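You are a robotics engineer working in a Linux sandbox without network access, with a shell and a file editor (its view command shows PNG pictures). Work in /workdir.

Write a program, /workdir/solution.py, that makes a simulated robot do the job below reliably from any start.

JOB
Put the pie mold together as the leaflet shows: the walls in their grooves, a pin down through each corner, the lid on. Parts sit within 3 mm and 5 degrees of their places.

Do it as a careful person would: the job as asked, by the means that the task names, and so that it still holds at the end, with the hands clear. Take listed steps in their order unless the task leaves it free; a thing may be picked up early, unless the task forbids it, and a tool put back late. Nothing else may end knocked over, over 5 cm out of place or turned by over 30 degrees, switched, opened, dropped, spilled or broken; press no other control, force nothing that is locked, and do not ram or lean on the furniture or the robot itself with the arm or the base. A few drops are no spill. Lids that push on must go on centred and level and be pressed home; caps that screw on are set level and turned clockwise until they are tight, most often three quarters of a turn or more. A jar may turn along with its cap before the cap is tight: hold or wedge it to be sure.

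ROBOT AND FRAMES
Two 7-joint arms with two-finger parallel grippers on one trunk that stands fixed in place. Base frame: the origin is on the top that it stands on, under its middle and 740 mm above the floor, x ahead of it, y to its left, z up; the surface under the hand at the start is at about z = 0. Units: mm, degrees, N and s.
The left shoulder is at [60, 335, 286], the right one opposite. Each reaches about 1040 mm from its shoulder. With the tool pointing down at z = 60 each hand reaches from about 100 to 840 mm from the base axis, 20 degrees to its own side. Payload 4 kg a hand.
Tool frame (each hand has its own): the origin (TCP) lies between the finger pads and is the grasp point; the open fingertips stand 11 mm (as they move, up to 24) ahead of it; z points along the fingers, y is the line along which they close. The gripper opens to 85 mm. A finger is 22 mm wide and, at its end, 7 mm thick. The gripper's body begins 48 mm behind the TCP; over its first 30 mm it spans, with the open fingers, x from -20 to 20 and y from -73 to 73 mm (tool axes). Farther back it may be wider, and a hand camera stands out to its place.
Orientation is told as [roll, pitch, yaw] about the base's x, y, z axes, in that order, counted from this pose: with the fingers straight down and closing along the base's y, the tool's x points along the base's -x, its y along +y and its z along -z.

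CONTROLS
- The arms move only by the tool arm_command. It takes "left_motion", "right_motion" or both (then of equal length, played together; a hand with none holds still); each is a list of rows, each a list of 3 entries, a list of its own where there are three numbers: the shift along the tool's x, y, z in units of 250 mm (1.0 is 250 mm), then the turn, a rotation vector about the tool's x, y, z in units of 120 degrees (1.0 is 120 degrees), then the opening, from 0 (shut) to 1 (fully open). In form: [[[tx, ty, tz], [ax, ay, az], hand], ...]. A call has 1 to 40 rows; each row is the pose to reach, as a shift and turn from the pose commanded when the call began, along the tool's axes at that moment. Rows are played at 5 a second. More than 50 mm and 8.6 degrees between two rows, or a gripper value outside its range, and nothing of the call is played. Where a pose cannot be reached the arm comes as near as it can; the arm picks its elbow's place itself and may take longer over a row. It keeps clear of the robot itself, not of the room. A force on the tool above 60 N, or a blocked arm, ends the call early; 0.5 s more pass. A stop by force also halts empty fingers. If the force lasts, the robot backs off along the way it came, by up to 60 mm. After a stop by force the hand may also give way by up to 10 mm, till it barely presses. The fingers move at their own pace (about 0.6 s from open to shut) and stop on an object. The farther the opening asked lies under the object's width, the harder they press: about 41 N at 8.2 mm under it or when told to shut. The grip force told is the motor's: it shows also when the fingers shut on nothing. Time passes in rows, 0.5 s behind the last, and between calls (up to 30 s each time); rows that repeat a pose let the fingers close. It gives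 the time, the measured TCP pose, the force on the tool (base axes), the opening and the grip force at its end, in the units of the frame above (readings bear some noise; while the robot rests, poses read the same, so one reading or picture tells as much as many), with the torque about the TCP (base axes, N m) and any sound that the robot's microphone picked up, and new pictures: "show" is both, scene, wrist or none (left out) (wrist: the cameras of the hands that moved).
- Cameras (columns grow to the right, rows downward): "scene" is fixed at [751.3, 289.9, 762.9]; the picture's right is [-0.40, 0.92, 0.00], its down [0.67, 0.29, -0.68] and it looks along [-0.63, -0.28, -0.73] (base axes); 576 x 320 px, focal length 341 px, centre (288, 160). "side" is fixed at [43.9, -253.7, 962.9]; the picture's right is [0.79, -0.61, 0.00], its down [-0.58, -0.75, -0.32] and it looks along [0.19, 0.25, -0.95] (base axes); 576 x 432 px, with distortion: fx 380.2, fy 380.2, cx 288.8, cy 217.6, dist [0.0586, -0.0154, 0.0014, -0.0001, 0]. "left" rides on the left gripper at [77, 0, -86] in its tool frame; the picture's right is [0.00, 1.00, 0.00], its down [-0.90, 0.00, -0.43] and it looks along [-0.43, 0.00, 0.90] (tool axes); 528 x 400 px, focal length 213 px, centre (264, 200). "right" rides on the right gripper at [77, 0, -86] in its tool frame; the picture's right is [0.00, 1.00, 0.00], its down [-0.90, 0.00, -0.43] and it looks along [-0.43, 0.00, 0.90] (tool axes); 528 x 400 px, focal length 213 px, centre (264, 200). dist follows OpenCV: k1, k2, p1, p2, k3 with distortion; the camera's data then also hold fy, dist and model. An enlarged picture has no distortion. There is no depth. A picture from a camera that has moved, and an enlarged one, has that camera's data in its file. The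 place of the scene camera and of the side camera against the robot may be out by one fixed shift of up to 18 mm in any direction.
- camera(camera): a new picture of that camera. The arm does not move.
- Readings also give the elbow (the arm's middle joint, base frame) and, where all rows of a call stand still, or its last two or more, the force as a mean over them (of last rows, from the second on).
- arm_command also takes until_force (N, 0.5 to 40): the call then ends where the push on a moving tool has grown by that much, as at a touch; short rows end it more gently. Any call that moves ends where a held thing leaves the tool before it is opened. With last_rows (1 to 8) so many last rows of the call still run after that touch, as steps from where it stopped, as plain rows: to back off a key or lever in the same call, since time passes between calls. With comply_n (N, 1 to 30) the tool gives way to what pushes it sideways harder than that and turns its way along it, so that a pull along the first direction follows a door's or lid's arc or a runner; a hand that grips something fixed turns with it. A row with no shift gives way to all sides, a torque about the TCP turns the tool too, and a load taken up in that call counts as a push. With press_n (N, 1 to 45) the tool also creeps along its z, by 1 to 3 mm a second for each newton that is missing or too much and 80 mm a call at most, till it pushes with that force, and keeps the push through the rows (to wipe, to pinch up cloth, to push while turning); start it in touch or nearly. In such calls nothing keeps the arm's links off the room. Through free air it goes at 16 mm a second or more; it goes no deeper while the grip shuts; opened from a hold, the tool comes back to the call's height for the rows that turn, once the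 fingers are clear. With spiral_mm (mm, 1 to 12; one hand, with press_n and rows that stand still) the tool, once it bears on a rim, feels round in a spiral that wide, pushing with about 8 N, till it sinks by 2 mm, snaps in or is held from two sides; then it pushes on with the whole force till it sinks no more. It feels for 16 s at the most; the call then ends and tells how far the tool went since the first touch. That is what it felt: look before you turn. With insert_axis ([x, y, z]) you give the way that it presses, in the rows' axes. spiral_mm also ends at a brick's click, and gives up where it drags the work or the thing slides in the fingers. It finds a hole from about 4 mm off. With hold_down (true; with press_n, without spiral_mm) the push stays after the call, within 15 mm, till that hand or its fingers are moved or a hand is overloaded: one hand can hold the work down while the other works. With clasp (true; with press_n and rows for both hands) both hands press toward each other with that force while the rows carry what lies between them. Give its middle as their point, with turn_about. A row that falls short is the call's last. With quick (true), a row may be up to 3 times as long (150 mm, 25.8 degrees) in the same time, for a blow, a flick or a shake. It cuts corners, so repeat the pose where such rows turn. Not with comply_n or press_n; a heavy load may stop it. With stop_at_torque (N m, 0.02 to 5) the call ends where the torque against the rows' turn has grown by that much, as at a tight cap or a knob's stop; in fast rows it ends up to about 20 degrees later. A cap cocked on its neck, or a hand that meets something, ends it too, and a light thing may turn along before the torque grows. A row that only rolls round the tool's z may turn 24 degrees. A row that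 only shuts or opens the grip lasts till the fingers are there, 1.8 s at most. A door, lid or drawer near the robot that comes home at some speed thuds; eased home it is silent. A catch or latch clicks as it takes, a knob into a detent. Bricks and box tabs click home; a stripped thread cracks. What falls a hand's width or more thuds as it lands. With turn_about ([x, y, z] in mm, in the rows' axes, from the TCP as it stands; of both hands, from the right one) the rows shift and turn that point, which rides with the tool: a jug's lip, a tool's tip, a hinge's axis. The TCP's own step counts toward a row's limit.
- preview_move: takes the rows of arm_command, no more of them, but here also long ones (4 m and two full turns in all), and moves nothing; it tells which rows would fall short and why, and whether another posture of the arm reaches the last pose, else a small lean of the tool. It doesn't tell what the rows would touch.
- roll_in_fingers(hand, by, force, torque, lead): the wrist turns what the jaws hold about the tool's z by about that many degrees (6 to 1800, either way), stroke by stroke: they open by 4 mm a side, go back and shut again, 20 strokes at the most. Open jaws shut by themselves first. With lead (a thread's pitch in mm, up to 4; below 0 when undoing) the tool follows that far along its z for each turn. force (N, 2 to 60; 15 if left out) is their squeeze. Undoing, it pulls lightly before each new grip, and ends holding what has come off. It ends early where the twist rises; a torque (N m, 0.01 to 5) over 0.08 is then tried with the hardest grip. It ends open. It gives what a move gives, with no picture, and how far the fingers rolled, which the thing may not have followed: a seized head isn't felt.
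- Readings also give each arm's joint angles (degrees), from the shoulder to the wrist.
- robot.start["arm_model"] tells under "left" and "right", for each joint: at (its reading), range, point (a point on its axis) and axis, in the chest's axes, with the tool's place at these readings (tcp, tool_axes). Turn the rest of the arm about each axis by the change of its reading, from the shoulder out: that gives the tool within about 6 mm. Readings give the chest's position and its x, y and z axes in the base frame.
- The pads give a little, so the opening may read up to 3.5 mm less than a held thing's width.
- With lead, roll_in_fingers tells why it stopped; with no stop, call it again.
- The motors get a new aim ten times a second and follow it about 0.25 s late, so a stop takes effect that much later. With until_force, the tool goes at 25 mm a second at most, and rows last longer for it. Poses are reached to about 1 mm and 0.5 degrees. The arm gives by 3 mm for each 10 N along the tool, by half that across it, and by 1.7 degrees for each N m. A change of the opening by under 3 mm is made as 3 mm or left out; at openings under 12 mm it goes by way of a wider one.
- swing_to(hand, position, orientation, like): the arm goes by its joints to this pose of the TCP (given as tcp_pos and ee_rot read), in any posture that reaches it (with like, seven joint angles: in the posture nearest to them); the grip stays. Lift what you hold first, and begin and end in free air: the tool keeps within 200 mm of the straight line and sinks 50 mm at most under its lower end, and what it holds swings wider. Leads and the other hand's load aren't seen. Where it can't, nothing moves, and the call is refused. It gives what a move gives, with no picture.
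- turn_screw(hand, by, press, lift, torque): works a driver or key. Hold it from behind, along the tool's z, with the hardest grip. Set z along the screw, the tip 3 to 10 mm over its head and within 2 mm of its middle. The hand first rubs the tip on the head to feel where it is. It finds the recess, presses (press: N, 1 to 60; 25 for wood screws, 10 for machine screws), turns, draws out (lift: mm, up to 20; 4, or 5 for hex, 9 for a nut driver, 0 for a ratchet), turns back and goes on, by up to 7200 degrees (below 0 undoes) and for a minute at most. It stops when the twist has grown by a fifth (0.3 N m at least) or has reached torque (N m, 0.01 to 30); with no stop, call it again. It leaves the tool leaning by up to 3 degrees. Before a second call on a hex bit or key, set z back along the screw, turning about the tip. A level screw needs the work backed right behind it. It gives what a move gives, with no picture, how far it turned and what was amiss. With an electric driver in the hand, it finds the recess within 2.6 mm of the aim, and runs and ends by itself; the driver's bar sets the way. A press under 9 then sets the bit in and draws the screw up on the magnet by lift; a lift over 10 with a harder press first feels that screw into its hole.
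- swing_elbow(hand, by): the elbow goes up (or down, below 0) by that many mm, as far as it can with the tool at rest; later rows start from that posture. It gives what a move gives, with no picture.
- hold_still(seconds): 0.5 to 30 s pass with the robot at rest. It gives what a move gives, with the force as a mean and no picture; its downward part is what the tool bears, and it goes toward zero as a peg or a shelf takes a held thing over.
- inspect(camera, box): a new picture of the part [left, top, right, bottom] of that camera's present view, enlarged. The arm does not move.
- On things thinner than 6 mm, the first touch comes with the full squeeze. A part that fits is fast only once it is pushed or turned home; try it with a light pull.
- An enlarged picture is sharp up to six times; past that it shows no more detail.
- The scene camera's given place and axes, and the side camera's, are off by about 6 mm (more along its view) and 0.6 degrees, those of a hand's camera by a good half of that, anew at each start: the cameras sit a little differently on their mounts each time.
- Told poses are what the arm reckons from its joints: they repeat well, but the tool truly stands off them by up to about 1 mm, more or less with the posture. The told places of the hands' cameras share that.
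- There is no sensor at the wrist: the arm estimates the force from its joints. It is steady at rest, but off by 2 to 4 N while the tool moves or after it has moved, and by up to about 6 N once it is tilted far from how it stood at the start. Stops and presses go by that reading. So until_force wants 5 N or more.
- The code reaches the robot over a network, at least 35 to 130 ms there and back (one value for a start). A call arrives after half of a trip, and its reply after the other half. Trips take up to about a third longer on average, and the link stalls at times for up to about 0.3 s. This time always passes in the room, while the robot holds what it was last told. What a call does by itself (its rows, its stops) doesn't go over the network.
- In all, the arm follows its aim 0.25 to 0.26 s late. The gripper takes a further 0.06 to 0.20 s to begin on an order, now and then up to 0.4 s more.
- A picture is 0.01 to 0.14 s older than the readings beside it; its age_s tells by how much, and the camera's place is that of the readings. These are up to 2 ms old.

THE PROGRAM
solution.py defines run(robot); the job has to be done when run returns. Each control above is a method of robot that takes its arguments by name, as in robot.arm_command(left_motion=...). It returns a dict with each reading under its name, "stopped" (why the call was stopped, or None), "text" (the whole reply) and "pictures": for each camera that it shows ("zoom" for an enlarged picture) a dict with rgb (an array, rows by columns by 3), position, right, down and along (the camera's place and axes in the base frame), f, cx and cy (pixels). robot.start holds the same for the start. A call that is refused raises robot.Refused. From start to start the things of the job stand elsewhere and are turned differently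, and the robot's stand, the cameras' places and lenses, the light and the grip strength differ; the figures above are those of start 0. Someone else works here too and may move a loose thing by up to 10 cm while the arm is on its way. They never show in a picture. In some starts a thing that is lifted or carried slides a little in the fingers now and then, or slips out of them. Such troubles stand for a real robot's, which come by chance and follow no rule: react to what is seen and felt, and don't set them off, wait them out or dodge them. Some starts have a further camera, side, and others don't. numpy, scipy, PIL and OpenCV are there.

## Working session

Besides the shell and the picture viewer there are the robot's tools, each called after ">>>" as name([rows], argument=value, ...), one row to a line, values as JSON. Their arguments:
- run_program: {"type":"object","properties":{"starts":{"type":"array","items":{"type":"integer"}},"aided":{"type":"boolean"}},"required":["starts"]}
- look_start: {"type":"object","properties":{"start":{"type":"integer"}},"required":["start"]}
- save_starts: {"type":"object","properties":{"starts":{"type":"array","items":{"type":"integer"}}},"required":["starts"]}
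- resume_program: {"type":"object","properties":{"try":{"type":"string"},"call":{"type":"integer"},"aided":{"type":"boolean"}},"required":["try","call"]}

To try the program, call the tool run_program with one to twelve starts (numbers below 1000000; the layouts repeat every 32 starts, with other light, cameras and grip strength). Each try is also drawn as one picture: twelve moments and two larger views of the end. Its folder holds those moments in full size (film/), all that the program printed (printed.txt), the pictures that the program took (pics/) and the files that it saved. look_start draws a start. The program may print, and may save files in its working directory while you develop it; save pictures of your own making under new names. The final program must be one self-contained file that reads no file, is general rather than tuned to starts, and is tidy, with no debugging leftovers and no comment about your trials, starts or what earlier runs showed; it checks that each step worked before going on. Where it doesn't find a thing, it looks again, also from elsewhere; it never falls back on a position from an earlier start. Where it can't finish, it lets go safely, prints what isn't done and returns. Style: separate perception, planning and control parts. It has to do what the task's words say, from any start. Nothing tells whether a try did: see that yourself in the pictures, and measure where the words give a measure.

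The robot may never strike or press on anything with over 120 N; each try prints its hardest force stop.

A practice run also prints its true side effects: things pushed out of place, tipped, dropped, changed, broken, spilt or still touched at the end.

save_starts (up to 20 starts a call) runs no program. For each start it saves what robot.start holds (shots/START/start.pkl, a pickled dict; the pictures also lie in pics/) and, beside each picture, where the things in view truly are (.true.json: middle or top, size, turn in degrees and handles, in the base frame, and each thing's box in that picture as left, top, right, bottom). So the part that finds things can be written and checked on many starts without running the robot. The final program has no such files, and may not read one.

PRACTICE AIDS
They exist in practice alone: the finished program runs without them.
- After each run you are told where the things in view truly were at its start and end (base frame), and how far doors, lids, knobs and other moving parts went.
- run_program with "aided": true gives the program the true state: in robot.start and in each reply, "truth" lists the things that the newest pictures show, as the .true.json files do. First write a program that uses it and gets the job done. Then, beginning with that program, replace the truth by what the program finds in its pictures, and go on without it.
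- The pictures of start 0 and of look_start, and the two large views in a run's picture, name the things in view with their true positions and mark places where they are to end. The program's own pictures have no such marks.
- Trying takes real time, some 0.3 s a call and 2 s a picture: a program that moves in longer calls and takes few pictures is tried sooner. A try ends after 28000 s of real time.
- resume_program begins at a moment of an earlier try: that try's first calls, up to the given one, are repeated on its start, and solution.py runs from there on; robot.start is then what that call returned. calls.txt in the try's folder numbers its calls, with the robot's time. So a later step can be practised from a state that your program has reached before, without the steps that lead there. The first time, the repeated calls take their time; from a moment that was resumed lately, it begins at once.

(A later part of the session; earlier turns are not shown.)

```bash
cd /workdir; cat src/60_control.py
```

```text
# ======================================================================================
# Control: moving one arm and its camera
# ======================================================================================

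PARKED_JOINTS = np.array([0.0, 0, 0, 38, 0, 108, 0])


class Setback(Exception):
    """A step did not work out; the job looks again and tries anew."""


class Arm:
    """One arm: what it was last told, what it last read, and what it holds."""

    def __init__(self, robot, name):
        self.robot, self.name, self.reading = robot, name, robot.start
        chest = pose(robot.start["chest position"], Rotation.from_matrix(np.array(robot.start["chest axes"]).T).as_matrix())
        self.chain = Chain(robot.start["arm_model"][name], chest)
        self.side = np.sign(self.chain.root[1])
        self.aim, self.grip, self.parked = self.pose, FULL_OPENING, False
        self.load, self.grasp, self.misses = None, None, 0
        picture = robot.start["pictures"][name]
        self.focal, self.middle = picture["f"], np.array([picture["cx"], picture["cy"]])
        self.frame = np.array(picture["rgb"].shape[1::-1])
        self.camera = inverse(self.pose) @ View.told_pose(picture)

    @property
    def pose(self):
        axes = Rotation.from_euler("xyz", self.reading[self.name + "_ee_rot"], degrees=True).as_matrix()
        return pose(self.reading[self.name + "_tcp_pos"], axes @ TOOL_DOWN)

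    @property
    def opening(self):
        return max(self.reading[self.name + "_opening"], 0.0)

    @property
    def force(self):
        return np.array(self.reading[self.name + "_wrist_force"])

    @property
    def joints(self):
        return np.array(self.reading[self.name + "_joint angles"])

    @property
    def hand(self):
        return Body(hand_shape(round(self.opening)), self.pose)

    @property
    def carried(self):
        """The load where it now is."""
        return Body(self.load.shape, self.pose @ self.load.pose)

    @property
    def bite(self):
        """How deep the load sits between the fingers."""
        cloud = self.load.cloud
        return fingertip(self.grasp.width) - cloud[np.abs(cloud[:, 0]) < 11, 2].min(initial=fingertip(self.grasp.width))

    @property
    def slides(self):
        """By how much the load may have slid since it was last seen, and still be in the fingers."""
        return np.arange(-max((self.load.pose @ self.grasp.tool)[2, 3], 0), max(self.bite, 1), 3.0)

    def rows(self, path):
        """Rows for a path; the turn stays continuous past half a turn."""
        rows, last = [], np.zeros(3)
        for place in path:
            local = inverse(self.aim) @ place
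            spin = Rotation.from_matrix(local[:3, :3]).as_rotvec(degrees=True)
            last = min(spin, spin - 360 * unit(spin), key=lambda option: np.linalg.norm(option - last))
            rows.append([(local[:3, 3] / 250).tolist(), (last / 120).tolist(), float(self.grip / FULL_OPENING)])
        return rows

    def can_follow(self, path):
        picked = path[::-1][::int(np.ceil(len(path) / 40))][::-1]
        try:
            reply = self.robot.preview_move(**{self.name + "_motion": self.rows(picked)})
        except self.robot.Refused as refusal:
            log("   preview refused", refusal)  # DEV
            return False
        if "fall short" in reply["text"]: log("   preview", reply["text"][:200], self.joints.round(), path[-1][:3, 3].round())  # DEV
        return "fall short" not in reply["text"]

    def follow(self, path, touching=False, **options):
        """Plays a path. Gives why it stopped early, or None."""
        while path:
            count = next((i for i, place in enumerate(path[:40]) if gap(self.aim, place)[1] > 100), min(40, len(path)))
            piece, path = path[:max(count, 1)], path[max(count, 1):]
            self.reading = self.robot.arm_command(**{self.name + "_motion": self.rows(piece)}, show="none", **options)
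            stopped = self.reading["stopped"] or ("out of reach" if "out of reach" in self.reading["text"] else None)
            if stopped:
                log("   stopped", self.name, stopped, self.pose[:3, 3], self.force)  # DEV
                self.aim = self.pose
                return stopped
            miss = twist_between(piece[-1], self.pose)
            self.aim = twisted(piece[-1], miss * (0 if touching else 1.0 if np.linalg.norm(miss[:3]) > 4 else 0.25))
        return None

    def move(self, goal, step=45.0):
        """Goes straight to the goal, through free air."""
        stopped = self.follow(straight(self.aim, goal, step))
        if stopped:
            raise Setback(f"the {self.name} arm was stopped: {stopped}")

    def feel(self, goal, step=2.0, force=10.0):
        """Creeps toward the goal. Tells whether something holds the tool back; a second, slower touch confirms it."""
        way, touched = unit(goal[:3, 3] - self.pose[:3, 3]), False
        while not touched and self.follow(straight(self.aim, goal, step), touching=True, until_force=force):
            touched = self.follow(straight(self.aim, goal, 1.0)[:10], touching=True, until_force=force)
        log("   feel", bool(touched), twist_between(goal, self.pose)[:3].round(1), self.force)  # DEV
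        self.check_load()
        return bool(touched) or (goal - self.pose)[:3, 3] @ way > 1.5

    def wiggle(self, middle, radius):
        """Circles outward and back in round a pose, level with the table."""
        radii = radius * np.interp(np.arange(28), (0, 10, 20, 27), (0.2, 1, 1, 0))
        self.follow([shifted(middle, size * turn(Z, 45 * i)[:, 0]) for i, size in enumerate(radii)], touching=True)
        log("   wiggle", twist_between(middle, self.pose)[:3].round(1), self.force)  # DEV

    def ease_down(self, goal):
        """Lowers the load to the goal, shaking it past edges that it catches on. Gives how far above it it stays."""
        def above():
            return self.pose[2, 3] - goal[2, 3]

        for radius in (0, 1.3, 2.2):
            if radius:
                self.wiggle(shifted(goal, max(above() - 2, 0) * Z), radius)
            self.feel(shifted(goal, -3.5 * Z), 1.0, 8.0)
            if above() < 1:
                break
        return above()

    def peck(self, goal):
        """Lowers a pin gently to the goal; where it lands on a rim, it lifts off and tries beside. Tells whether it got there."""
        for attempt, shift in enumerate([np.zeros(3), *(1.5 * turn(Z, yaw) @ unit(goal[:3, 1] * [1, 1, 0]) for yaw in (90, 270, 0, 180))]):
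            if attempt:
                self.move(shifted(self.aim, 4 * Z))
                self.settle(shifted(goal, shift + (self.aim - goal)[2, 3] * Z))
            self.follow(straight(self.aim, shifted(goal, shift), 0.8), touching=True, until_force=6)
            log("   peck", attempt, twist_between(goal, self.pose)[:3].round(1), self.force)  # DEV
            self.check_load()
            if (self.pose - goal)[2, 3] < 2.5:
                return True
        return False

    def check_load(self):
        if self.load and self.opening < max(self.grasp.width - 4, 0.8):
            shape, self.load = self.load.shape, None
            raise Setback(f"a {NAMES[shape]} slipped out of the fingers")

    def settle(self, goal, tolerance=(0.3, 0.15)):
        """Goes to the goal and takes out what the arm is still off by."""
        self.move(goal, 15.0)
        for _ in range(3):
            if (np.array(gap(self.pose, goal)) < tolerance).all():
                break
            self.aim = self.pose
            self.move(goal)

    def set_grip(self, opening):
        self.grip = float(np.clip(opening, 0, FULL_OPENING))
        self.follow([self.aim] * 5, touching=True)

    def swing(self, goal, like):
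        """Goes by the joints; tells whether the arm got there."""
        angles = Rotation.from_matrix(goal[:3, :3] @ TOOL_DOWN).as_euler("xyz", degrees=True)
        try:
            self.reading = self.robot.swing_to(hand=self.name, position=goal[:3, 3].tolist(),
                                               orientation=angles.tolist(), like=like.tolist())
        except self.robot.Refused as refusal:
            log("   swing refused", self.name, refusal, self.joints.round(), like.round())  # DEV
            return False
        arrived = gap(self.pose, goal)[0] < 4 and not self.reading["stopped"]
        if not arrived: log("   swing failed", self.name, self.reading["text"][:200])  # DEV
        self.aim = goal if arrived else self.pose
        return arrived

    def rise(self, height):
        """Lifts the hand and its load straight up until all is above the height."""
        lift = height - lowest(self.aim, self.opening, self.load)
        if lift > 1:
            self.follow(straight(self.aim, shifted(self.aim, lift * Z)))

    def withdraw(self):
        """Takes the hand, with what it still holds, up and out of whatever it is among."""
        if self.load and self.opening < max(self.grasp.width - 4, 0.8):
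            self.load = None
        if not self.parked:
            self.aim = self.pose
            if not self.load and self.pose[2, 3] < 250:
                self.follow(straight(self.aim, backed_off(self.aim, 40), 10.0))
            if self.load and lowest(self.aim, self.opening, self.load) < 75:
                self.feel(shifted(self.aim, 60 * Z), 5.0, 20.0)
            self.rise(CRUISE + 30)

    def change_posture(self, goal, room):
        """Swings, high over the table, into the posture that suits the goal."""
        (posture,), _ = self.chain.postures([goal])
        if not self.parked:
            self.rise(300)
        for x, y in ((310, 200 * self.side), (330, 60 * self.side), (380, 300 * self.side)):
            tools = [tool_down((x, y, 400 if self.load else 340), yaw) for yaw in range(0, 360, 15)]
            joints, strains = self.chain.postures(tools)
            best = np.argmin(strains + np.abs(joints[:, 6] - posture[6]) / 30)
            if room.clearance([tools[best]], self.opening, self.load) > 20 and self.swing(tools[best], joints[best]):
                self.parked = False
                return
        raise Setback(f"the {self.name} arm finds no way to its work")

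    def travel(self, goal, room):
        """Goes to a goal in free air, round whatever is in the way."""
        for fresh_posture in (self.parked, True):
            if fresh_posture:
                self.change_posture(goal, room)
            for path in itertools.islice(plan_routes(self, goal, room), 4):
                if self.can_follow(path):
                    stopped = self.follow(path)
                    log("  travel", self.name, len(path), goal[:3, 3].round(), self.joints.round(), stopped or "")  # DEV
                    if stopped:
                        raise Setback(f"the {self.name} arm was stopped: {stopped}")
                    return
        raise Setback(f"the {self.name} arm finds no route")

    def park(self, room):
        """Folds the arm up, out of the other's way."""
        if not self.parked:
            self.rise(300)
            joints = PARKED_JOINTS + [0, 0, 0, 0, 0, 0, np.clip(self.joints[6], -90, 90)]
            goal = self.chain.poses(joints)[0]
            if not self.swing(goal, joints):
                self.change_posture(tool_down((330, 200 * self.side, 340), 150 * self.side), room)
                if not self.swing(goal, joints):
                    raise Setback(f"the {self.name} arm cannot be folded up")
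            self.parked = True

    def pixels(self, tool, points):
        """Where the points show in the camera's whole picture with the tool at a pose, and their depths."""
        local = apply(inverse(tool @ self.camera), points)
        depth = np.maximum(local[:, 2:], 30)
        return self.middle + self.focal * local[:, :2] / depth, depth

    def frame_round(self, points, margin):
        """The part of the picture that holds the points with margin (mm) round them."""
        pixels, depth = self.pixels(self.pose, points)
        pad = margin * self.focal / depth
        low, high = np.clip((pixels - pad).min(0), 0, self.frame), np.clip((pixels + pad).max(0), 0, self.frame)
        size = self.frame * np.clip(((high - low) / self.frame).max(), 1 / 5.5, 1)
        corner = np.clip((low + high - size) / 2, 0, self.frame - size)
        return [*corner, *(corner + size)]

    def pictures(self, boxes):
        """Views of parts of the camera's picture, once the arm rests."""
        self.reading = self.robot.hold_still(seconds=0.5)
        self.check_load()
        shot = Shot(self.pose @ self.camera, [self.hand])
        return [View(self.robot.inspect(camera=self.name, box=[int(round(edge)) for edge in box])["pictures"]["zoom"], shot)
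                for box in boxes]

    def look_at(self, *point_sets, margin=12.0):
        return self.pictures([self.frame_round(points, margin) for points in point_sets])

    def calibrate(self):
        """Finds how the camera sits on the hand."""
        if self.opening < FULL_OPENING - 1:
            self.set_grip(FULL_OPENING)
        lines = apply(self.pose, OPEN_FINGERS.skeleton)
        views = self.look_at(*(lines[side * OPEN_FINGERS.skeleton[:, 1] > 0] for side in (1, -1)))
        views[0].shot.hand.clear()
        self.camera = self.camera @ camera_error(views, self.pose)

    def look_round(self):
        """Views of all that the fingers leave free, and of the whole picture."""
        return self.pictures([np.tile(self.frame, 2) * box for box in ((0, 0, 0.59, 0.59), (0.41, 0, 1, 0.59), (0, 0, 1, 1))])
```

```bash
cd /workdir; cat src/70_job.py
```

```text
# ======================================================================================
# The job
# ======================================================================================

SURVEY_HEIGHT = 430.0
NEAR_STATIONS = [((190, -200), (230, -250)), ((190, -10), (270, -50)), ((440, -10), (290, -50)), ((440, -230), (250, -250)),
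                 ((440, 130), (290, 130)), ((440, 380), (290, 380)), ((230, 370), (320, 380)), ((190, 130), (290, 150))]
FAR_STATIONS = [((600, -40), (640, 30)), ((740, 10), (700, 60)), ((700, 170), (700, 80)), ((560, 220), (620, 100))]

# The stops of a part on its way in: how far outward of its place and how far above it. A short wall comes
# down outside the long walls' knuckles and then slides in between them, so that their roundness guides it.
APPROACHES = {LONG_WALL: ((-12, 96), (-12, 20)), LID: ((0, 47), (0, 28), (0, 15)),
              SHORT_WALL: ((17, 96), (17, 58), (17, 34), (3.2, 34), (3.2, 16))}
LEAST_BITE = {LONG_WALL: 14, SHORT_WALL: 14, PIN: 0, LID: 0}
MOST_SETBACKS, MOST_IN_A_ROW = 20, 10


class Job:
    def __init__(self, robot):
        self.robot = robot
        self.arms = [Arm(robot, "right"), Arm(robot, "left")]
        self.table = Table([arm.chain.root for arm in self.arms])
        self.failed = []

    def room(self, *left_out):
        return Room(self.table.obstacles(*left_out), self.failed)

    def other(self, arm):
        return self.arms[arm is self.arms[0]]

    def travel(self, arm, goal):
        """Takes one arm somewhere, with the other out of its way."""
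        self.other(arm).park(self.room())
        arm.travel(goal, self.room())

    # ---------------------------------------------------------------------------- looking

    def go_and_see(self, arm, eyes, points):
        """Brings the camera to one of the eyes; tells whether that worked."""
        tool = plan_viewpoint(arm, eyes, points, self.room())
        if tool is None:
            return False
        if not arm.load and arm.grip < FULL_OPENING:
            arm.set_grip(FULL_OPENING)
        self.travel(arm, tool)
        return True

    def tour(self, stations):
        views = []
        for arm in sorted(self.arms, key=lambda arm: arm.parked):
            for eye, middle in stations:
                ring = [[*middle, 30] + 150 * turn(Z, yaw)[:, 0] for yaw in range(0, 360, 30)]
                if (eye[1] > 50) == (arm.side > 0) and self.go_and_see(arm, [np.array([*eye, SURVEY_HEIGHT])], ring):
                    views += arm.look_round()
        return views

    def survey(self):
        """Looks over the table, further out too if something is missing, and finds everything anew."""
        table, views = self.table, []
        held = [arm.load for arm in self.arms if arm.load]
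        for arm in self.arms:
            arm.park(self.room())
        for stations in (NEAR_STATIONS, FAR_STATIONS):
            more = self.tour(stations)
            if more:
                views += more
                if not table.leaflet:
                    table.find_leaflet(views)
                table.search_mold(views)
                if table.placed:
                    self.inspect_mold(min(self.arms, key=lambda arm: arm.parked))
                table.take_stock(views, held)
                table.adopt()
            if table.base and not any(table.missing(shape, held) for shape in NAMES):
                break
        dump("survey", views, self)  # DEV
        if not table.base:
            raise Setback("the mold's base is not in sight")

    def look_from_sides(self, arm, points, across, count=2):
        """Views of the points from eyes round them, starting in the direction across."""
        views, middle = [], np.mean(points, 0)
        for side in range(count):
            bearings = 360 / count * side + np.array([0, 35, -35, 70, -70])
            eyes = [middle + reach * turn(Z, bearing) @ across + 220 * Z for reach in (120, 60) for bearing in bearings]
            if self.go_and_see(arm, eyes, points):
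                views += arm.look_at(points, margin=20)
        return views

    def examine(self, arm, part):
        """Looks closely at a part and fits it anew. Gives the views, or None if it is not there."""
        across = unit(np.cross(part.pose[:3, 0] if part.shape is not PIN else part.centre - arm.chain.root, Z))
        views = self.look_from_sides(arm, part.corners, across) or self.look_from_sides(self.other(arm), part.corners, across)
        return views if views and self.table.refresh(part, views) else None

    def inspect_mold(self, arm):
        """Checks that the placed parts sit in their places; those that do not count as loose. Tells whether it saw them all."""
        table = self.table
        points = np.vstack([body.corners for body in table.mold])
        across = table.base.pose[:3, :3] @ unit([1, 1.5, 0])
        views = self.look_from_sides(arm, points, across) or self.look_from_sides(self.other(arm), points, across)
        snap("inspect", views, table.mold, table.bodies())  # DEV
        seen = True
        for place in table.check_mold(views):
            part = table.placed[place]
            there = self.examine(arm, part)
            if not there or not table.sits_in(place, part):
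                print(f"a {NAMES[place.shape]} does not sit in its place")
                table.loose.append(table.placed.pop(place))
                seen = seen and there
        table.adopt()
        return bool(seen)

    def sight_load(self, arm, views, steady=False):
        """Notes how the load sits in the fingers; gives it where it is."""
        arm.load.pose = arm.grasp.clamped(arm.load)
        load = fit_load(arm.carried, arm.pose @ arm.grasp.pads, views, self.table.bodies(), () if steady else arm.slides)
        arm.load.pose = inverse(arm.pose) @ load.pose
        log("   load", descr(load), twist_between(arm.grasp.pads, arm.load.pose @ arm.grasp.tool @ arm.grasp.pads).round(1))  # DEV
        return load

    def sight_mold(self, arm, views, spread):
        match = self.table.locate_mold(views, [arm.carried], spread, 0.6)
        log("   mold %.2f" % match, descr(self.table.base))  # DEV
        snap("sight", views, [arm.carried, *self.table.mold], self.table.bodies())  # DEV
        if match < 0.3:
            raise Setback("the mold is not where it was")

    def sight(self, arm, place, spread=0.4, steady=False):
        """Sees the load and the mold in the same pictures."""
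        views = arm.look_at(np.vstack([arm.carried.corners, self.table.base.corners]), self.near_end(arm, place))
        self.sight_load(arm, views, steady)
        self.sight_mold(arm, views, spread)
        log("   rel", twist_between(place.pose, inverse(self.table.base.pose) @ arm.carried.pose).round(2))  # DEV

    def near_end(self, arm, place):
        """The part of the load that lies toward the camera, as it is now and in its place."""
        cloud = arm.load.cloud
        local = arm.load.shape.cloud[cloud[:, 0] > cloud[:, 0].max() - 50]
        return np.vstack([apply(arm.carried.pose, local), apply(self.table.nearest_goal(place, arm.carried), local)])

    # ---------------------------------------------------------------------------- taking

    def grip(self, arm, part, grasp):
        """Closes in on a part from just over it and takes hold."""
        tool = part.pose @ grasp.entry
        advance = fingertip(grasp.width) - fingertip(grasp.opening)
        arm.settle(backed_off(tool, 26), (0.6, 0.4))
        on_table = lowest(backed_off(tool, -2), grasp.width) < BOARD_TOP + 6
        if arm.feel(backed_off(tool, -advance - 1) if on_table else tool, 2.0 if on_table else 4.0):
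            short = -apply(inverse(tool), arm.pose[:3, 3])[2]
            if not on_table or short + advance > 9:
                raise Setback(f"the fingers met something at a {NAMES[part.shape]}")
            tool = backed_off(tool, max(short + advance + 0.2, 0))
        arm.move(tool)
        arm.set_grip(0)
        log("  grip", arm.name, arm.opening, arm.force)  # DEV
        if not -4 < arm.opening - grasp.width < 2.5 or arm.opening < 0.8:
            arm.set_grip(grasp.opening)
            raise Setback(f"the fingers missed a {NAMES[part.shape]}")
        arm.load = Body(part.shape, grasp.clamped(Body(part.shape, inverse(arm.pose) @ part.pose)))
        arm.grasp, arm.misses = grasp, 0

    def pick(self, arm, part, grasp, views):
        self.failed.append(part.pose @ grasp.entry)
        self.travel(arm, backed_off(part.pose @ grasp.entry, 95))
        above = arm.look_at(part.corners, margin=20)
        check = polish(Body(part.shape, part.pose), above, self.table.bodies(part), rough_belief(part, 0.5), 0.7)
        log("  hover", descr(check))  # DEV
        snap("hover", above, [check], self.table.bodies(part))  # DEV
        if check.match < 0.3 or np.linalg.norm(check.centre - part.centre) > 5:
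            raise Setback(f"a {NAMES[part.shape]} has moved")
        polish(part, views + above, self.table.bodies(part), rough_belief(part, 0.4), 0.6)
        log("  final", descr(part))  # DEV
        arm.set_grip(grasp.opening)
        self.grip(arm, part, grasp)
        self.failed.pop()
        self.table.loose.remove(part)
        if part.shape is PIN:
            self.sight_load(arm, arm.look_at(arm.carried.corners), steady=True)
        arm.move(shifted(arm.aim, 32 * Z), 8.0)

    def fetch(self):
        """Picks up what lies in the mold's way, from the top down, else a part whose turn it is. Gives the arm that holds it."""
        table = self.table

        def plan(part):
            return plan_pick(part, table.goals(part.shape) if part.shape is table.due else [], self.arms, self.room(part))

        def planned(parts):
            return [(way, part) for way, part in zip(map(plan, parts), parts) if way]

        due = [part for part in table.loose if part.shape is table.due]
        plans = planned(table.in_the_way()) or planned(due)
        if not plans:
            table.phantoms += due
            raise Setback(f"no {NAMES[table.due]} is in reach")
        (cost, arm, _), part = min(plans, key=lambda option: option[0][0] - option[1].centre[2] * bool(table.in_the_way()))
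        log("fit", descr(part), arm.name, "%.1f" % cost)  # DEV
        views = self.examine(arm, part)
        if not views:
            table.phantoms.append(part)
            raise Setback(f"a {NAMES[part.shape]} is not where it seemed")
        table.adopt()
        if part not in table.loose:
            return None
        way = plan(part)
        if not way:
            raise Setback(f"a {NAMES[part.shape]} cannot be taken")
        self.pick(way[1], part, way[2], views)
        return way[1]

    def hand_over(self, giver):
        """Passes a wall that was lying to the other hand, which takes it by its upper edge. Gives the arm that then holds it."""
        taker, shape = self.other(giver), giver.load.shape
        way = giver.misses < 2 and plan_meeting(shape, giver, giver.grasp, taker, self.table.goals(shape), self.room())
        if not way:
            return giver
        _, meeting, take = way
        giver.misses += 1
        self.travel(giver, meeting @ inverse(giver.load.pose))
        wall = self.sight_load(giver, giver.look_at(giver.carried.corners))
        taker.set_grip(take.opening)
        taker.travel(backed_off(wall.pose @ take.tool, 90), Room([*self.table.obstacles(), giver.hand, wall]))
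        views = taker.look_at(wall.corners)
        polish(wall, views, [giver.hand], Belief(wall.pose, (2, 2, 2, 1, 1, 1), pose(wall.centre)), 0.6)
        log("  taker sees", descr(wall), twist_between(giver.carried.pose, wall.pose).round(1))  # DEV
        snap("taker", views, [wall], [giver.hand])  # DEV
        self.grip(taker, wall, take)
        giver.load = None
        giver.set_grip(FULL_OPENING)
        giver.move(backed_off(giver.aim, 90), 20.0)
        return taker

    # ---------------------------------------------------------------------------- putting

    def over_mouth(self, arm, mouth, yaw, height):
        """The tool's pose with the held pin upright and its point at a height over a bore's mouth."""
        return pose(mouth.pose[:3, 3] + height * Z, turn(Z, yaw)) @ inverse(arm.load.pose)

    def sight_point(self, arm, mouth, yaw):
        """Brings a held pin high over a bore and notes where its point is."""
        self.travel(arm, self.over_mouth(arm, mouth, yaw, 50))
        views = arm.look_at(arm.carried.corners, arm.carried.pose[None, :3, 3])
        pin = self.sight_load(arm, views[:1])
        fit_point(pin, arm.pose @ arm.grasp.pads, views[1])
        snap("point", views, [pin], [])  # DEV
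        arm.load.pose = inverse(arm.pose) @ pin.pose

    def thread_pin(self, arm, mouth, yaw, depths):
        """Lowers a pin into a bore, by way of the depths. Tells whether it reached the last of them."""
        arm.settle(self.over_mouth(arm, mouth, yaw, 50), (1, 0.3))
        if arm.feel(self.over_mouth(arm, mouth, yaw, 14), 4.0, 8.0):
            return False
        views = arm.look_at(arm.carried.corners, mouth.corners)
        pin = fit_load(arm.carried, arm.pose @ arm.grasp.pads, views[:1], self.table.bodies(), arm.slides)
        if np.linalg.norm(pin.centre - arm.carried.centre) > 2.5 or not fit_mouth(mouth, views[1], [arm.carried]):
            log("   slid or no bore", pin.centre - arm.carried.centre)  # DEV
            return False
        snap("bore", views, [arm.carried, mouth], [])  # DEV
        arm.settle(self.over_mouth(arm, mouth, yaw, 6), (0.25, 0.15))
        *stages, goal = (self.over_mouth(arm, mouth, yaw, -depth) for depth in depths)
        if not all(map(arm.peck, stages)):
            return False
        arm.feel(shifted(goal, -3.5 * Z), 1.5, 8.0)
        return (arm.pose - goal)[2, 3] < 5

    def insert_pin(self, arm, place, spin):
        """Lowers a pin through the two knuckles of a corner. Tells whether it went home."""
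        yaw = heading(self.table.goal(place, spin)[:3, 0])
        self.sight_point(arm, self.table.mouth(place), yaw)
        self.sight_mold(arm, arm.look_at(np.vstack([body.corners for body in self.table.mold])), 1.0)
        return self.thread_pin(arm, self.table.mouth(place), yaw, (10, 32, PIN_SHAFT))

    def stow_pin(self, arm):
        """Stands the held pin in a free socket. Tells whether that worked."""
        spots = list(itertools.product(self.table.free_sockets(), range(0, 360, 30)))
        best = plan_delivery(arm, [pose(socket.pose[:3, 3], turn(Z, yaw)) for socket, yaw in spots], self.room()) if spots else None
        if best is None:
            return False
        socket, yaw = spots[best]
        mouth = Body(SOCKET_MOUTH, pose((*socket.pose[:2, 3], BOARD_TOP + SOCKET_DEPTH)))
        self.sight_point(arm, mouth, yaw)
        if not self.thread_pin(arm, mouth, yaw, (10, SOCKET_DEPTH)):
            self.table.sockets.remove(socket)
            self.table.fixtures.append(socket)
            raise Setback("a corner pin does not go into a socket")
        self.table.loose.append(self.let_go(arm))
        return True

    def stand_on_rim(self, arm, tool):
        """Stands a wall beside its groove, which levels it in the fingers and tells how high it is held."""
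        slid = -arm.slides[0]
        arm.feel(shifted(tool, -(12 + slid) * Z), 1.5, 9.0)
        goal, wall = tool @ arm.load.pose, arm.carried.pose
        pitch = goal[:3, 1] * (twist_between(wall, goal)[3:] @ goal[:3, 1])
        wall = twisted_about(wall, np.concatenate([np.zeros(3), pitch]), (arm.pose @ arm.grasp.pads)[:3, 3])
        rise = goal[2, 3] - wall[2, 3]
        log("   rim: pitch %.1f rise %.1f" % (pitch @ goal[:3, 1], rise))  # DEV
        if rise < -9:
            return False
        arm.load.pose = inverse(arm.pose) @ shifted(wall, rise * Z)
        arm.aim = arm.pose
        arm.move(shifted(arm.aim, 3 * Z))
        return rise < 4 + slid

    def insert(self, arm, place, spin):
        """Lowers the load into its place, looking at both on the way. Tells whether it went home."""
        def tool(outward, height):
            return self.table.goal(place, spin) @ pose((0, outward, height)) @ inverse(arm.load.pose)

        stops = APPROACHES[place.shape]
        self.travel(arm, tool(*stops[0]))
        self.sight(arm, place, 1.0)
        if arm.bite < LEAST_BITE[place.shape]:
            return False
        for stop, onward in zip(stops, stops[1:]):
            arm.settle(tool(*stop))
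            if arm.feel(tool(*onward), 4.0 if onward[1] < stop[1] else 1.5, 8.0):
                return False
            self.sight(arm, place)
        arm.settle(tool(*stops[-1]))
        if place.shape in WALLS:
            rim = BOARD_TOP - GROOVE_FLOOR
            if not self.stand_on_rim(arm, tool(stops[-1][0], rim)):
                return False
            arm.settle(tool(0, rim + 3))
            self.sight(arm, place, steady=True)
            arm.settle(tool(0, rim + 2.5))
        left = arm.ease_down(tool(0, 0))
        log("   left %.1f" % left)  # DEV
        return left < 2

    def let_go(self, arm):
        """Opens the fingers and takes the hand away. Gives the part as it was left."""
        arm.check_load()
        arm.aim = arm.pose
        part, arm.load = arm.carried, None
        arm.set_grip(arm.grasp.release)
        arm.move(backed_off(arm.aim, 35), 10.0)
        arm.rise(CRUISE + 30)
        return part

    def set_down(self, arm):
        """Stands the load on a bare spot of the table; a pin goes into a socket if there is one."""
        if arm.load.shape is PIN and self.stow_pin(arm):
            return
        rest = plan_rest(arm, self.arms, self.table)
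        if rest is None:
            raise Setback(f"there is no room to put a {NAMES[arm.load.shape]} down")
        log("  set down at", rest[:3, 3].round(), heading(rest[:3, 0]))  # DEV
        self.travel(arm, shifted(rest @ inverse(arm.load.pose), CRUISE * Z))
        self.sight_load(arm, arm.look_at(arm.carried.corners))
        tool = rest @ inverse(arm.load.pose)
        arm.settle(shifted(tool, CRUISE * Z), (1, 0.4))
        if not arm.feel(shifted(tool, 14 * Z), 5.0):
            arm.feel(shifted(tool, -5 * Z), 1.0, 8.0)
            arm.aim = arm.pose
        if arm.pose[2, 3] > tool[2, 3] + BOARD_TOP + 4:
            raise Setback("something lies on the spot that seemed bare")
        self.table.loose.append(self.let_go(arm))

    def deliver(self, arm):
        """Puts the load in its place; or down, if it is not its turn or it has to be taken anew."""
        keep(self)  # DEV
        table, shape = self.table, arm.load.shape
        ways, goals = [(place, spin) for place in table.open_places(shape) for spin in place.turns], table.goals(shape)
        ready = shape is table.due and not table.in_the_way() and not arm.grasp.flat
        while ready and arm.misses < 4 and arm.bite >= LEAST_BITE[shape]:
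            best = plan_delivery(arm, goals, self.room())
            if best is None:
                break
            self.failed.append(goals[best] @ inverse(arm.load.pose))
            arm.misses += 1
            if (self.insert_pin if shape is PIN else self.insert)(arm, *ways[best]):
                self.failed.pop()
                table.placed[ways[best][0]] = self.let_go(arm)
                if not self.inspect_mold(arm):
                    raise Setback("a part of the mold has gone from its place")
                return
            arm.withdraw()
            if arm.misses % 2 == 0 or not arm.load:
                raise Setback(f"a {NAMES[shape]} does not go in")
        self.set_down(arm)

    # ---------------------------------------------------------------------------- the steps

    def step(self):
        keep(self)  # DEV
        arm = next((arm for arm in self.arms if arm.load), None) or self.fetch()
        if arm:
            self.deliver(self.hand_over(arm) if arm.grasp.flat else arm)

    def work(self):
        """Fits part after part; after a setback it draws back and looks anew. Gives up after too many."""
        setbacks, idle, most, fresh = 0, 0, 0, False
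        fresh = bool(RESUME)  # DEV
        while self.table.due and setbacks < MOST_SETBACKS and idle < MOST_IN_A_ROW:
            try:
                if not fresh:
                    for arm in sorted(self.arms, key=lambda arm: bool(arm.load)):
                        arm.withdraw()
                    self.survey()
                    fresh = True
                self.step()
            except (Setback, self.robot.Refused) as setback:
                print("setback:", setback)
                log("SETBACK", setback)  # DEV
                setbacks, fresh = setbacks + 1, False
            idle, most = 0 if len(self.table.placed) > most else idle + 1, max(most, len(self.table.placed))

    def finish(self):
        """Leaves both hands empty and clear, and says what is not done."""
        for arm in self.arms:
            try:
                arm.withdraw()
                if arm.load:
                    self.set_down(arm)
            except (Setback, self.robot.Refused) as setback:
                print("setback:", setback)
        undone = [NAMES[place.shape] for place in PLACES if place not in self.table.placed]
        print("not in place: " + ", ".join(undone) if undone else "the pie mold is together")


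def run(robot):
    dev_start(robot)  # DEV
    job = Job(robot)
    if dev_restore(job): return  # DEV
    for arm in job.arms:
        arm.calibrate()
    job.work()
    job.finish()
```

```bash
cd /workdir; cat src/90_dev.py dev/x_drop.py dev/lib.py dev/L dev/ed.py dev/build.py; ls dev; df -h /workdir | tail -1; du -sh runs
```

```text
import pickle, time
np.set_printoptions(suppress=True,precision=2,linewidth=200)
TAG={BASE:'base',LONG_WALL:'long',SHORT_WALL:'short',LID:'lid',PIN:'pin',LEAFLET:'leaf'}
TRUE={BASE:'pie mold base',LONG_WALL:'long mold wall',SHORT_WALL:'short mold wall',LID:'pie mold lid',PIN:'corner pin',LEAFLET:'leaflet'}
DEV=dict(n=0,truth=[],calls=0,file=None,t0=time.process_time())
def dev_start(robot):
    for side in ('left','right'):
        if side not in robot.start['pictures']: robot.start['pictures'][side]=robot.camera(camera=side)['pictures'][side]
    DEV.update(n=0,truth=robot.start.get('truth') or [],calls=0,file=open('log.txt','w'))
    for name in ('arm_command','hold_still','swing_to','inspect','preview_move','swing_elbow','camera'):
        def wrap(f):
            def g(**k):
                r=f(**k);DEV['calls']+=1
                for t in r.get('truth') or []:
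                    same=[o for o in DEV['truth'] if o['name']==t['name']]
                    DEV['truth']=[o for o in DEV['truth'] if not(o['name']==t['name'] and np.linalg.norm(np.array(o['centre'])-t['centre'])<25)]+[t]
                return r
            return g
        try: setattr(robot,name,wrap(getattr(robot,name)))
        except Exception as e: print('wrap',e)
def log(*a):
    if DEV['file']: print('%4d %3.0f'%(DEV['calls'],time.process_time()-DEV['t0']),*a,file=DEV['file'],flush=True)
def descr(b):
    s='%s %.2f %s yaw=%.1f lean=%.1f'%(TAG[b.shape],b.match,np.round(b.centre,1),heading(b.pose[:3,0]),b.lean)
    ts=[t for t in DEV['truth'] if t['name']==TRUE[b.shape]]
    if ts and b.shape is not LEAFLET:
        t=min(ts,key=lambda t:np.linalg.norm(b.centre-t['centre']))
        dy=(heading(b.pose[:3,0])-t['yaw'])%360-180
        if b.shape in (BASE,LID): dy=(dy+90)%180-90
        s+=' <%s %.0f t%d>'%(np.round(b.centre-t['centre'],1),0 if b.shape is PIN else dy,t['tilt'])
    return s
def pack(views):
    shots=list(dict.fromkeys(v.shot for v in views))
    return dict(shots=[dict(told=s.pose,hand=[(b.pose,0,round(-2*b.shape.high[5][1])) for b in s.hand[:1]]) for s in shots],
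      views=[dict(png=cv2.imencode('.png',v.rgb)[1],f=v.focal,cx=v.middle[0]+.5,cy=v.middle[1]+.5,shot=shots.index(v.shot)) for v in views])
SHAPES={v:k for k,v in globals().items() if isinstance(v,Shape)}
def packb(bodies): return [(SHAPES.get(b.shape),b.pose,b.match) for b in bodies if b.shape in SHAPES]
def dump(name,views,job):
    DEV['n']+=1
    pickle.dump(dict(pack(views),extra=dict(truth=DEV['truth'],bodies=packb(job.table.bodies()))),open('%03d_%s.pkl'%(DEV['n'],name),'wb'))
    log('mounts',*[a.camera[:3,3] for a in job.arms])
def snap(name,views,bodies,others):
    DEV['n']+=1
    pickle.dump(dict(pack(views),extra=dict(truth=DEV['truth'],bodies=packb(bodies),others=packb([o for o in others if o not in bodies]))),open('%03d_%s.pkl'%(DEV['n'],name),'wb'))
    log('   snap',DEV['n'],name)

import io, base64, zlib
RESUME=None
class _P(pickle.Pickler):
    def persistent_id(self,o):
        if isinstance(o,Shape): return ('S',SHAPES[o])
        if isinstance(o,Place): return ('P',PLACES.index(o))
        if isinstance(o,type) and o.__name__ in ('Body','Grasp'): return ('S',o.__name__)
class _U(pickle.Unpickler):
    def persistent_load(self,p): return globals()[p[1]] if p[0]=='S' else PLACES[p[1]]
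def _flat(o):
    if isinstance(o,(Body,Grasp)): return ('OBJ',type(o).__name__,_flat(o.__dict__))
    if isinstance(o,dict): return {k:_flat(v) for k,v in o.items()}
    if isinstance(o,list): return [_flat(v) for v in o]
    return o
def _unflat(o):
    if isinstance(o,tuple) and len(o)==3 and isinstance(o[0],str) and o[0]=='OBJ':
        x=object.__new__(globals()[o[1]]);x.__dict__.update(_unflat(o[2]));return x
    if isinstance(o,dict): return {k:_unflat(v) for k,v in o.items()}
    if isinstance(o,list): return [_unflat(v) for v in o]
    return o
def keep(job):
    st=dict(table=job.table.__dict__,arms=[{k:v for k,v in a.__dict__.items() if k not in ('robot','chain')} for a in job.arms],calls=DEV['calls'],truth=DEV['truth'])
    for a in st['arms']: a['reading']={k:v for k,v in a['reading'].items() if k not in ('pictures','truth')}
    f=io.BytesIO();_P(f).dump(_flat(st))
    open('state_%04d.z'%DEV['calls'],'wb').write(zlib.compress(f.getvalue()))
def load_state(raw): return _unflat(_U(io.BytesIO(zlib.decompress(raw))).load())
def dev_restore(job):
    if not RESUME: return False
    st=load_state(base64.b64decode(RESUME))
    job.table.__dict__.update(st['table'])
    for a,s in zip(job.arms,st['arms']): a.__dict__.update(s)
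    DEV['calls']=st['calls']+2;DEV['truth']=st['truth']
    job.work();job.finish()
    return True
DROP_P={LONG_WALL:0.35,SHORT_WALL:0.35,PIN:0.45,LID:0.6}
DROP=dict(rng=None,n=0,left=None,salt=1,most=5,far=0.5)
_grip=Job.grip
def _grip2(self,arm,part,grasp):
    _grip(self,arm,part,grasp)
    if DROP['rng'] is None: DROP['rng']=np.random.default_rng([DROP['salt'],int(abs(self.robot.start['pictures']['left']['rgb'].astype(int).sum()))])
    r=DROP['rng'];DROP['left']=None
    if DROP['n']<DROP['most'] and r.random()<DROP_P[part.shape]:
        DROP['left']=r.uniform(25,150) if r.random()>DROP['far'] else r.uniform(150,400)
Job.grip=_grip2
_follow=Arm.follow
def _follow2(self,path,touching=False,**options):
    if self.load and DROP['left'] is not None and not touching and path:
        pts=np.array([p[:3,3] for p in [self.aim,*path]]);cum=np.cumsum(np.linalg.norm(np.diff(pts,axis=0),axis=1))
        k=int(np.searchsorted(cum,DROP['left']))
        if k<len(path) and k<36 and gap(self.aim,path[min(k+2,len(path)-1)])[1]<170:
            rows=self.rows((path+[path[-1]]*3)[:k+3])
            for row in rows[k:]: row[2]=min(1.0,(self.grasp.width+12)/85)
            self.reading=self.robot.arm_command(**{self.name+'_motion':rows},show='none')
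            self.aim=self.pose;DROP['left']=None;DROP['n']+=1
            log('DROP',TAG[self.load.shape],self.name,self.pose[:3,3])
            print('DROP',TAG[self.load.shape],self.pose[:3,3].round())
            _follow(self,[self.aim]*4,True)
            return 'the held thing left the tool'
        DROP['left']-=cum[-1]
    return _follow(self,path,touching,**options)
Arm.follow=_follow2
import os
os.environ['OMP_NUM_THREADS']='1';os.environ['OPENBLAS_NUM_THREADS']='1'
import pickle,glob,sys,re,time,json
for f in sorted(glob.glob('/workdir/src/[0-8]*.py')): exec(compile(open(f).read(),f,'exec'))
np.set_printoptions(suppress=True,precision=2,linewidth=170)
def load_views(f,cal=False):
    d=pickle.load(open(f,'rb'))
    shots=[Shot(s['told'],[Body(hand_shape(round(2*abs(h[1])) if len(h)==2 else h[2]),h[0]) for h in s['hand']]) for s in d['shots']]
    views=[View(dict(rgb=cv2.imdecode(v['png'],1),f=v['f'],cx=v['cx'],cy=v['cy']),shots[v['shot']]) for v in d['views']]
    if cal:
        for m in set(s['mount'] for s in d['shots']):
            own=[sh for sh,s in zip(shots,d['shots']) if s['mount']==m];Es=[]
            for sh in own[:3]:
                v=min((v for v in views if v.shot is sh),key=lambda v:v.focal);h=sh.hand;sh.hand=[]
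                Es.append(twist_between(np.eye(4),camera_error([v],h[0].pose)));sh.hand=h
            for sh in own: sh.pose=sh.pose@twisted(np.eye(4),np.median(Es,0))
    return views,d['extra']
def draw(v,bodies,sc=1):
    im=cv2.resize(v.rgb[:,:,::-1],None,fx=sc,fy=sc,interpolation=cv2.INTER_CUBIC)
    im=(255*(im/255.)**0.7).astype(np.uint8)
    for b in bodies:
        _,px,n,_,w=v.outline(b,bodies)
        for q,ww in zip((px+.5)*sc-.5,w): cv2.circle(im,tuple(np.round(q*8).astype(int)),6,(0,255,0) if ww>.7 else (255,0,255),-1,cv2.LINE_AA,3)
    return im
def mont(ims,cols,sc=1,name='m'):
    H=max(i.shape[0] for i in ims);W=max(i.shape[1] for i in ims)
    ims=[np.pad(i if i.ndim==3 else np.dstack([i]*3),((0,H-i.shape[0]),(0,W-i.shape[1]),(0,0))) for i in ims]
    while len(ims)%cols: ims.append(np.zeros_like(ims[0]))
    m=np.vstack([np.hstack(ims[i:i+cols]) for i in range(0,len(ims),cols)])
    if sc!=1:m=cv2.resize(m,None,fx=sc,fy=sc,interpolation=cv2.INTER_AREA if sc<1 else cv2.INTER_CUBIC)
    cv2.imwrite(f'/workdir/dev/{name}.png',m)
KINDS={'pie mold base':BASE,'long mold wall':LONG_WALL,'short mold wall':SHORT_WALL,'pie mold lid':LID,'corner pin':PIN,'leaflet':LEAFLET}
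TAG={BASE:'base',LONG_WALL:'long',SHORT_WALL:'short',LID:'lid',PIN:'pin',LEAFLET:'leaf'}
SURVEYS=(2,3,5,7,9,12,17,18,19,25,28,31)
FIXED=[Body(ARM_FOOT,pose((60,330,0))),Body(ARM_FOOT,pose((60,-330,0))),Body(TRUNK,pose())]
def true_centre(t):
    c=np.array(t['centre'],float)
    if t['name']=='leaflet': c=c+turn(Z,t['yaw'])@[0,-19,0]
    return c
def nearest_truth(T,b):
    ts=[t for t in T if KINDS.get(t['name']) is b.shape]
    if not ts: return None,999
    t=min(ts,key=lambda t:np.linalg.norm(true_centre(t)-b.centre))
    return t,np.linalg.norm(true_centre(t)-b.centre)
def descr(b):
    return '%s c=%s yaw=%.1f tilt=%.1f'%(TAG[b.shape],np.round(b.centre,1),heading(b.pose[:3,0]),angle_between(b.pose[:3,2],Z))
def log(*a): print(*a)
def snap(*a): pass
def load_snap(f):
    views,ex=load_views(f)
    mk=lambda L:[Body(globals()[n],p) for n,p,m in L]
    return views,mk(ex.get('bodies',[])),mk(ex.get('others',[])),ex['truth']
def draw(v,bodies,others=(),sc=1):
    im=cv2.resize(v.rgb[:,:,::-1],None,fx=sc,fy=sc,interpolation=cv2.INTER_CUBIC)
    im=(255*(im/255.)**0.7).astype(np.uint8)
    for b in bodies:
        _,px,n,_,w=v.outline(b,[*bodies,*others])
        for q,ww in zip((px+.5)*sc-.5,w): cv2.circle(im,tuple(np.round(q*8).astype(int)),6,(0,255,0) if ww>.7 else (255,0,255),-1,cv2.LINE_AA,3)
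    return im
def rundir(s): return sorted(glob.glob(f'/workdir/runs/*_start{s}'))[-1] if str(s).isdigit() else '/workdir/runs/'+s
class FakeRobot:
    def __init__(s,n): s.start=pickle.load(open(f'/workdir/shots/{n}/start.pkl','rb'))
def fake_job(n,dumpfile=None):
    job=Job(FakeRobot(n))
    if dumpfile:
        ex=pickle.load(open(dumpfile,'rb'))['extra'];t=job.table
        for nm,p,m in ex['bodies']:
            b=Body(globals()[nm],p);b.match=m
            if nm=='LEAFLET': t.leaflet=b
            elif nm=='BASE': t.base=b
            elif nm=='SOCKET': t.sockets.append(b)
            elif b.shape in NAMES:
                pl=[q for q in PLACES if q.shape is b.shape and gap(t.nearest_goal(q,b),b.pose)[0]<6]
                if pl: t.placed[pl[0]]=b
                else: t.loose.append(b)
    return job
def state_job(run,call):
    import types
    g=globals();sv={k:g[k] for k in ('log','snap','descr','TAG')}
    exec(open('/workdir/src/90_dev.py').read(),g);g.update(sv)
    d=rundir(run);job=Job(FakeRobot(int(d.split('start')[-1])%32))
    st=load_state(open(d+'/state_%04d.z'%call,'rb').read())
    job.table.__dict__.update(st['table'])
    for a,s in zip(job.arms,st['arms']): a.__dict__.update(s)
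    return job,st['truth']
def dump(*a): pass
def keep(*a): pass
#!/bin/bash
# L start [from] [to]  : compact log
d=$(ls -d /workdir/runs/*_start$1 | tail -1)
grep -vE "travel|snap|load held|stopped" $d/log.txt | awk -v a=${2:-0} -v b=${3:-99999} '$1>=a && $1<=b' | sed -E 's/ +/ /g; s/\[ /[/g; s/ \]/]/g; s/^ ?([0-9]+) [0-9]+/\1/' | cut -c1-${W:-170}
def sub(f,a,b,n=1):
    f='/workdir/src/'+f;s=open(f).read();assert a in s,(f,a);open(f,'w').write(s.replace(a,b,n))
def cut(f,a,b,new=''):
    "replace from marker a up to (not including) marker b"
    f='/workdir/src/'+f;s=open(f).read();i=s.index(a);j=s.index(b,i+1) if b else len(s);open(f,'w').write(s[:i]+new+s[j:])
import sys,glob
final=len(sys.argv)>1 and sys.argv[1]=='final'
res=None
if len(sys.argv)>1 and sys.argv[1]=='resume':
    import base64
    res=base64.b64encode(open('/workdir/runs/%s/state_%04d.z'%(sys.argv[2],int(sys.argv[3])),'rb').read()).decode();del sys.argv[1:4]
files=[f for f in sorted(glob.glob('/workdir/src/*.py')) if not(final and 'dev' in f)]+([] if final else sys.argv[1:])
parts=[open(f).read().strip('\n') for f in files]
text='\n\n\n'.join(parts)+'\n'
if res: text+='RESUME=%r\n'%res
if final: text=''.join(l for l in text.splitlines(True) if not l.rstrip().endswith('# DEV'))
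open('/workdir/solution.py','w').write(text)
compile(text,'solution.py','exec');print(len(text.splitlines()),'lines')
L
P.pkl
S.pkl
a1.txt
a2.txt
all.py
build.py
c1.py
c2.py
common.py
d1.py
d2.py
d3.py
d4.py
dump.py
e1.py
ed.py
ex.py
f1.py
f2.py
f3.py
f4.py
f5.py
f6.py
g.py
l2.py
lay.py
lib.py
lint.py
m.png
m0.py
m1.png
m1.py
m2.py
meas.py
mont.py
mounts.pkl
o_b0_0.png
o_b0_1.png
o_b0_2.png
o_b1_0.png
o_b1_1.png
o_b1_2.png
o_b2_0.png
o_b2_1.png
o_b2_2.png
o_b3_0.png
o_b3_1.png
o_b3_2.png
o_b4_0.png
o_b4_1.png
o_b4_2.png
o_lid0_0.png
o_lid0_1.png
o_lid0_2.png
o_lid1_0.png
o_lid1_1.png
o_lid1_2.png
o_lid2_0.png
o_lid2_1.png
o_lid2_2.png
o_lid3_0.png
o_lid3_1.png
o_lid3_2.png
o_lw0_0.png
o_lw0_1.png
o_lw0_2.png
o_lw1_0.png
o_lw1_1.png
o_lw1_2.png
o_lw2_0.png
o_lw2_1.png
o_lw2_2.png
o_lw3_0.png
o_lw3_1.png
o_lw3_2.png
o_lw4_0.png
o_lw4_1.png
o_lw4_2.png
o_lw5_0.png
o_lw5_1.png
o_lw5_2.png
o_pin0_0.png
o_pin1_0.png
o_sw0_0.png
o_sw1_0.png
o_sw2_0.png
o_sw3_0.png
o_sw4_0.png
p1.py
p2.py
p3.py
p4.py
p5.py
p6.py
p7.py
pf.py
r_lw.png
r_sw.png
show.py
show2.py
slid.py
slips.py
src_023
src_025
t1.py
t_grasp.py
t_route.py
t_route2.py
v1.py
v2.py
v3.py
x_cal.py
x_cap.py
x_drop.py
x_foot.py
x_pin.py
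/dev/vda        252G   11G   71G  13% /
8.7G	runs
```

```bash
cd /workdir; grep -nE "preview|SETBACK|travel|swing" runs/026_start67/log.txt | sed -n 1,200p | cut -c1-330 | sed -n 28,48p; echo; grep -hE "preview" runs/02[3-6]_*/log.txt | sed -E 's/^ *[0-9]+ +[0-9]+ +//' | sed -E 's/[0-9]+/N/g' | cut -c1-150 | sort | uniq -c | sort -rn | head -20
```

```text
115: 233  76 SETBACK the left arm finds no route
116: 237  76   travel right 4 [ 228. -265.  344.] [ 23. -19.   1. 114.   0.  84.  98.] 
117: 243  76   travel right 7 [256. -47. 344.] [ 38.   5. -19.  94.   2.  80.  93.] 
118: 249  76   travel right 8 [466. -54. 327.] [ 22.  26.  -6.  72. -12.  84.  95.] 
119: 255  76   travel right 7 [ 466. -274.  327.] [ -3.  19.  -2.  82. -12.  87. 123.] 
120: 263  76   travel left 6 [465. 173. 326.] [ 17.  20.   9.  80. -17.  86. 114.] 
121: 269  76   travel left 12 [403. 445. 342.] [ 3.  7. 25. 93. -3. 80. 82.] 
122: 275  77   travel left 11 [180. 371. 326.] [ -8. -40.   8. 127.   1.  78.  15.] 
123: 281  77   travel left 12 [166. 174. 326.] [ 17. -31. -14. 124. -15.  74.  32.] 
125: 288  84   travel left 20 [259. 147. 181.] [ 41.   1. -15. 135.  20.  38. 108.] 
126: 293  84   travel left 29 [268.  14. 181.] [ 52.  25.   6. 102. -14.  65. -39.] 
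135: 297 104   travel left 7 [ 69. -72. 189.] [ 77.  22.   0. 104. -17.  58. -68.] 
136: 300 105    preview left hand would fall short: row 15, 16, 17, 18, 19 (row 15: the arm would meet the robot's body; short by 4.0 mm and 1.0 degrees; no clear posture reaches the last pose from here; it does with the too [ 77.  22.   0. 104. -17.  58. -67.] [ -65. -131.  150.]
137: 301 105    preview left hand would fall short: row 15, 16, 17, 18, 19 (row 15: the arm would meet the robot's body; short by 4.0 mm and 1.0 degrees; no clear posture reaches the last pose from here; it does with the too [ 77.  22.   0. 104. -17.  58. -67.] [ -65. -131.  150.]
138: 303 107 SETBACK the left arm finds no route
139: 307 107   travel right 4 [ 228. -265.  344.] [ 24. -19.   2. 114.   1.  84.  98.] 
140: 313 107   travel right 7 [256. -47. 344.] [ 39.   5. -17.  94.   2.  80.  93.] 
141: 319 107   travel right 8 [466. -54. 327.] [ 21.  26.  -7.  72. -12.  84.  94.] 
142: 325 107   travel right 7 [ 466. -274.  327.] [ -2.  19.  -0.  82. -13.  88. 123.] 
143: 333 108   travel left 6 [465. 173. 326.] [ 16.  20.   7.  80. -16.  86. 113.] 
144: 339 108   travel left 12 [403. 445. 342.] [ 2.  7. 24. 93. -3. 81. 83.] 

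     12 preview left hand would fall short: row N, N, N, N, N (row N: the arm would meet the robot's body; short by N.N mm and N.N degrees; no clear posture r
      8 preview left hand would fall short: row N, N, N, N (row N: the arm would meet the robot's body; short by N.N mm and N.N degrees; no clear posture reac
```

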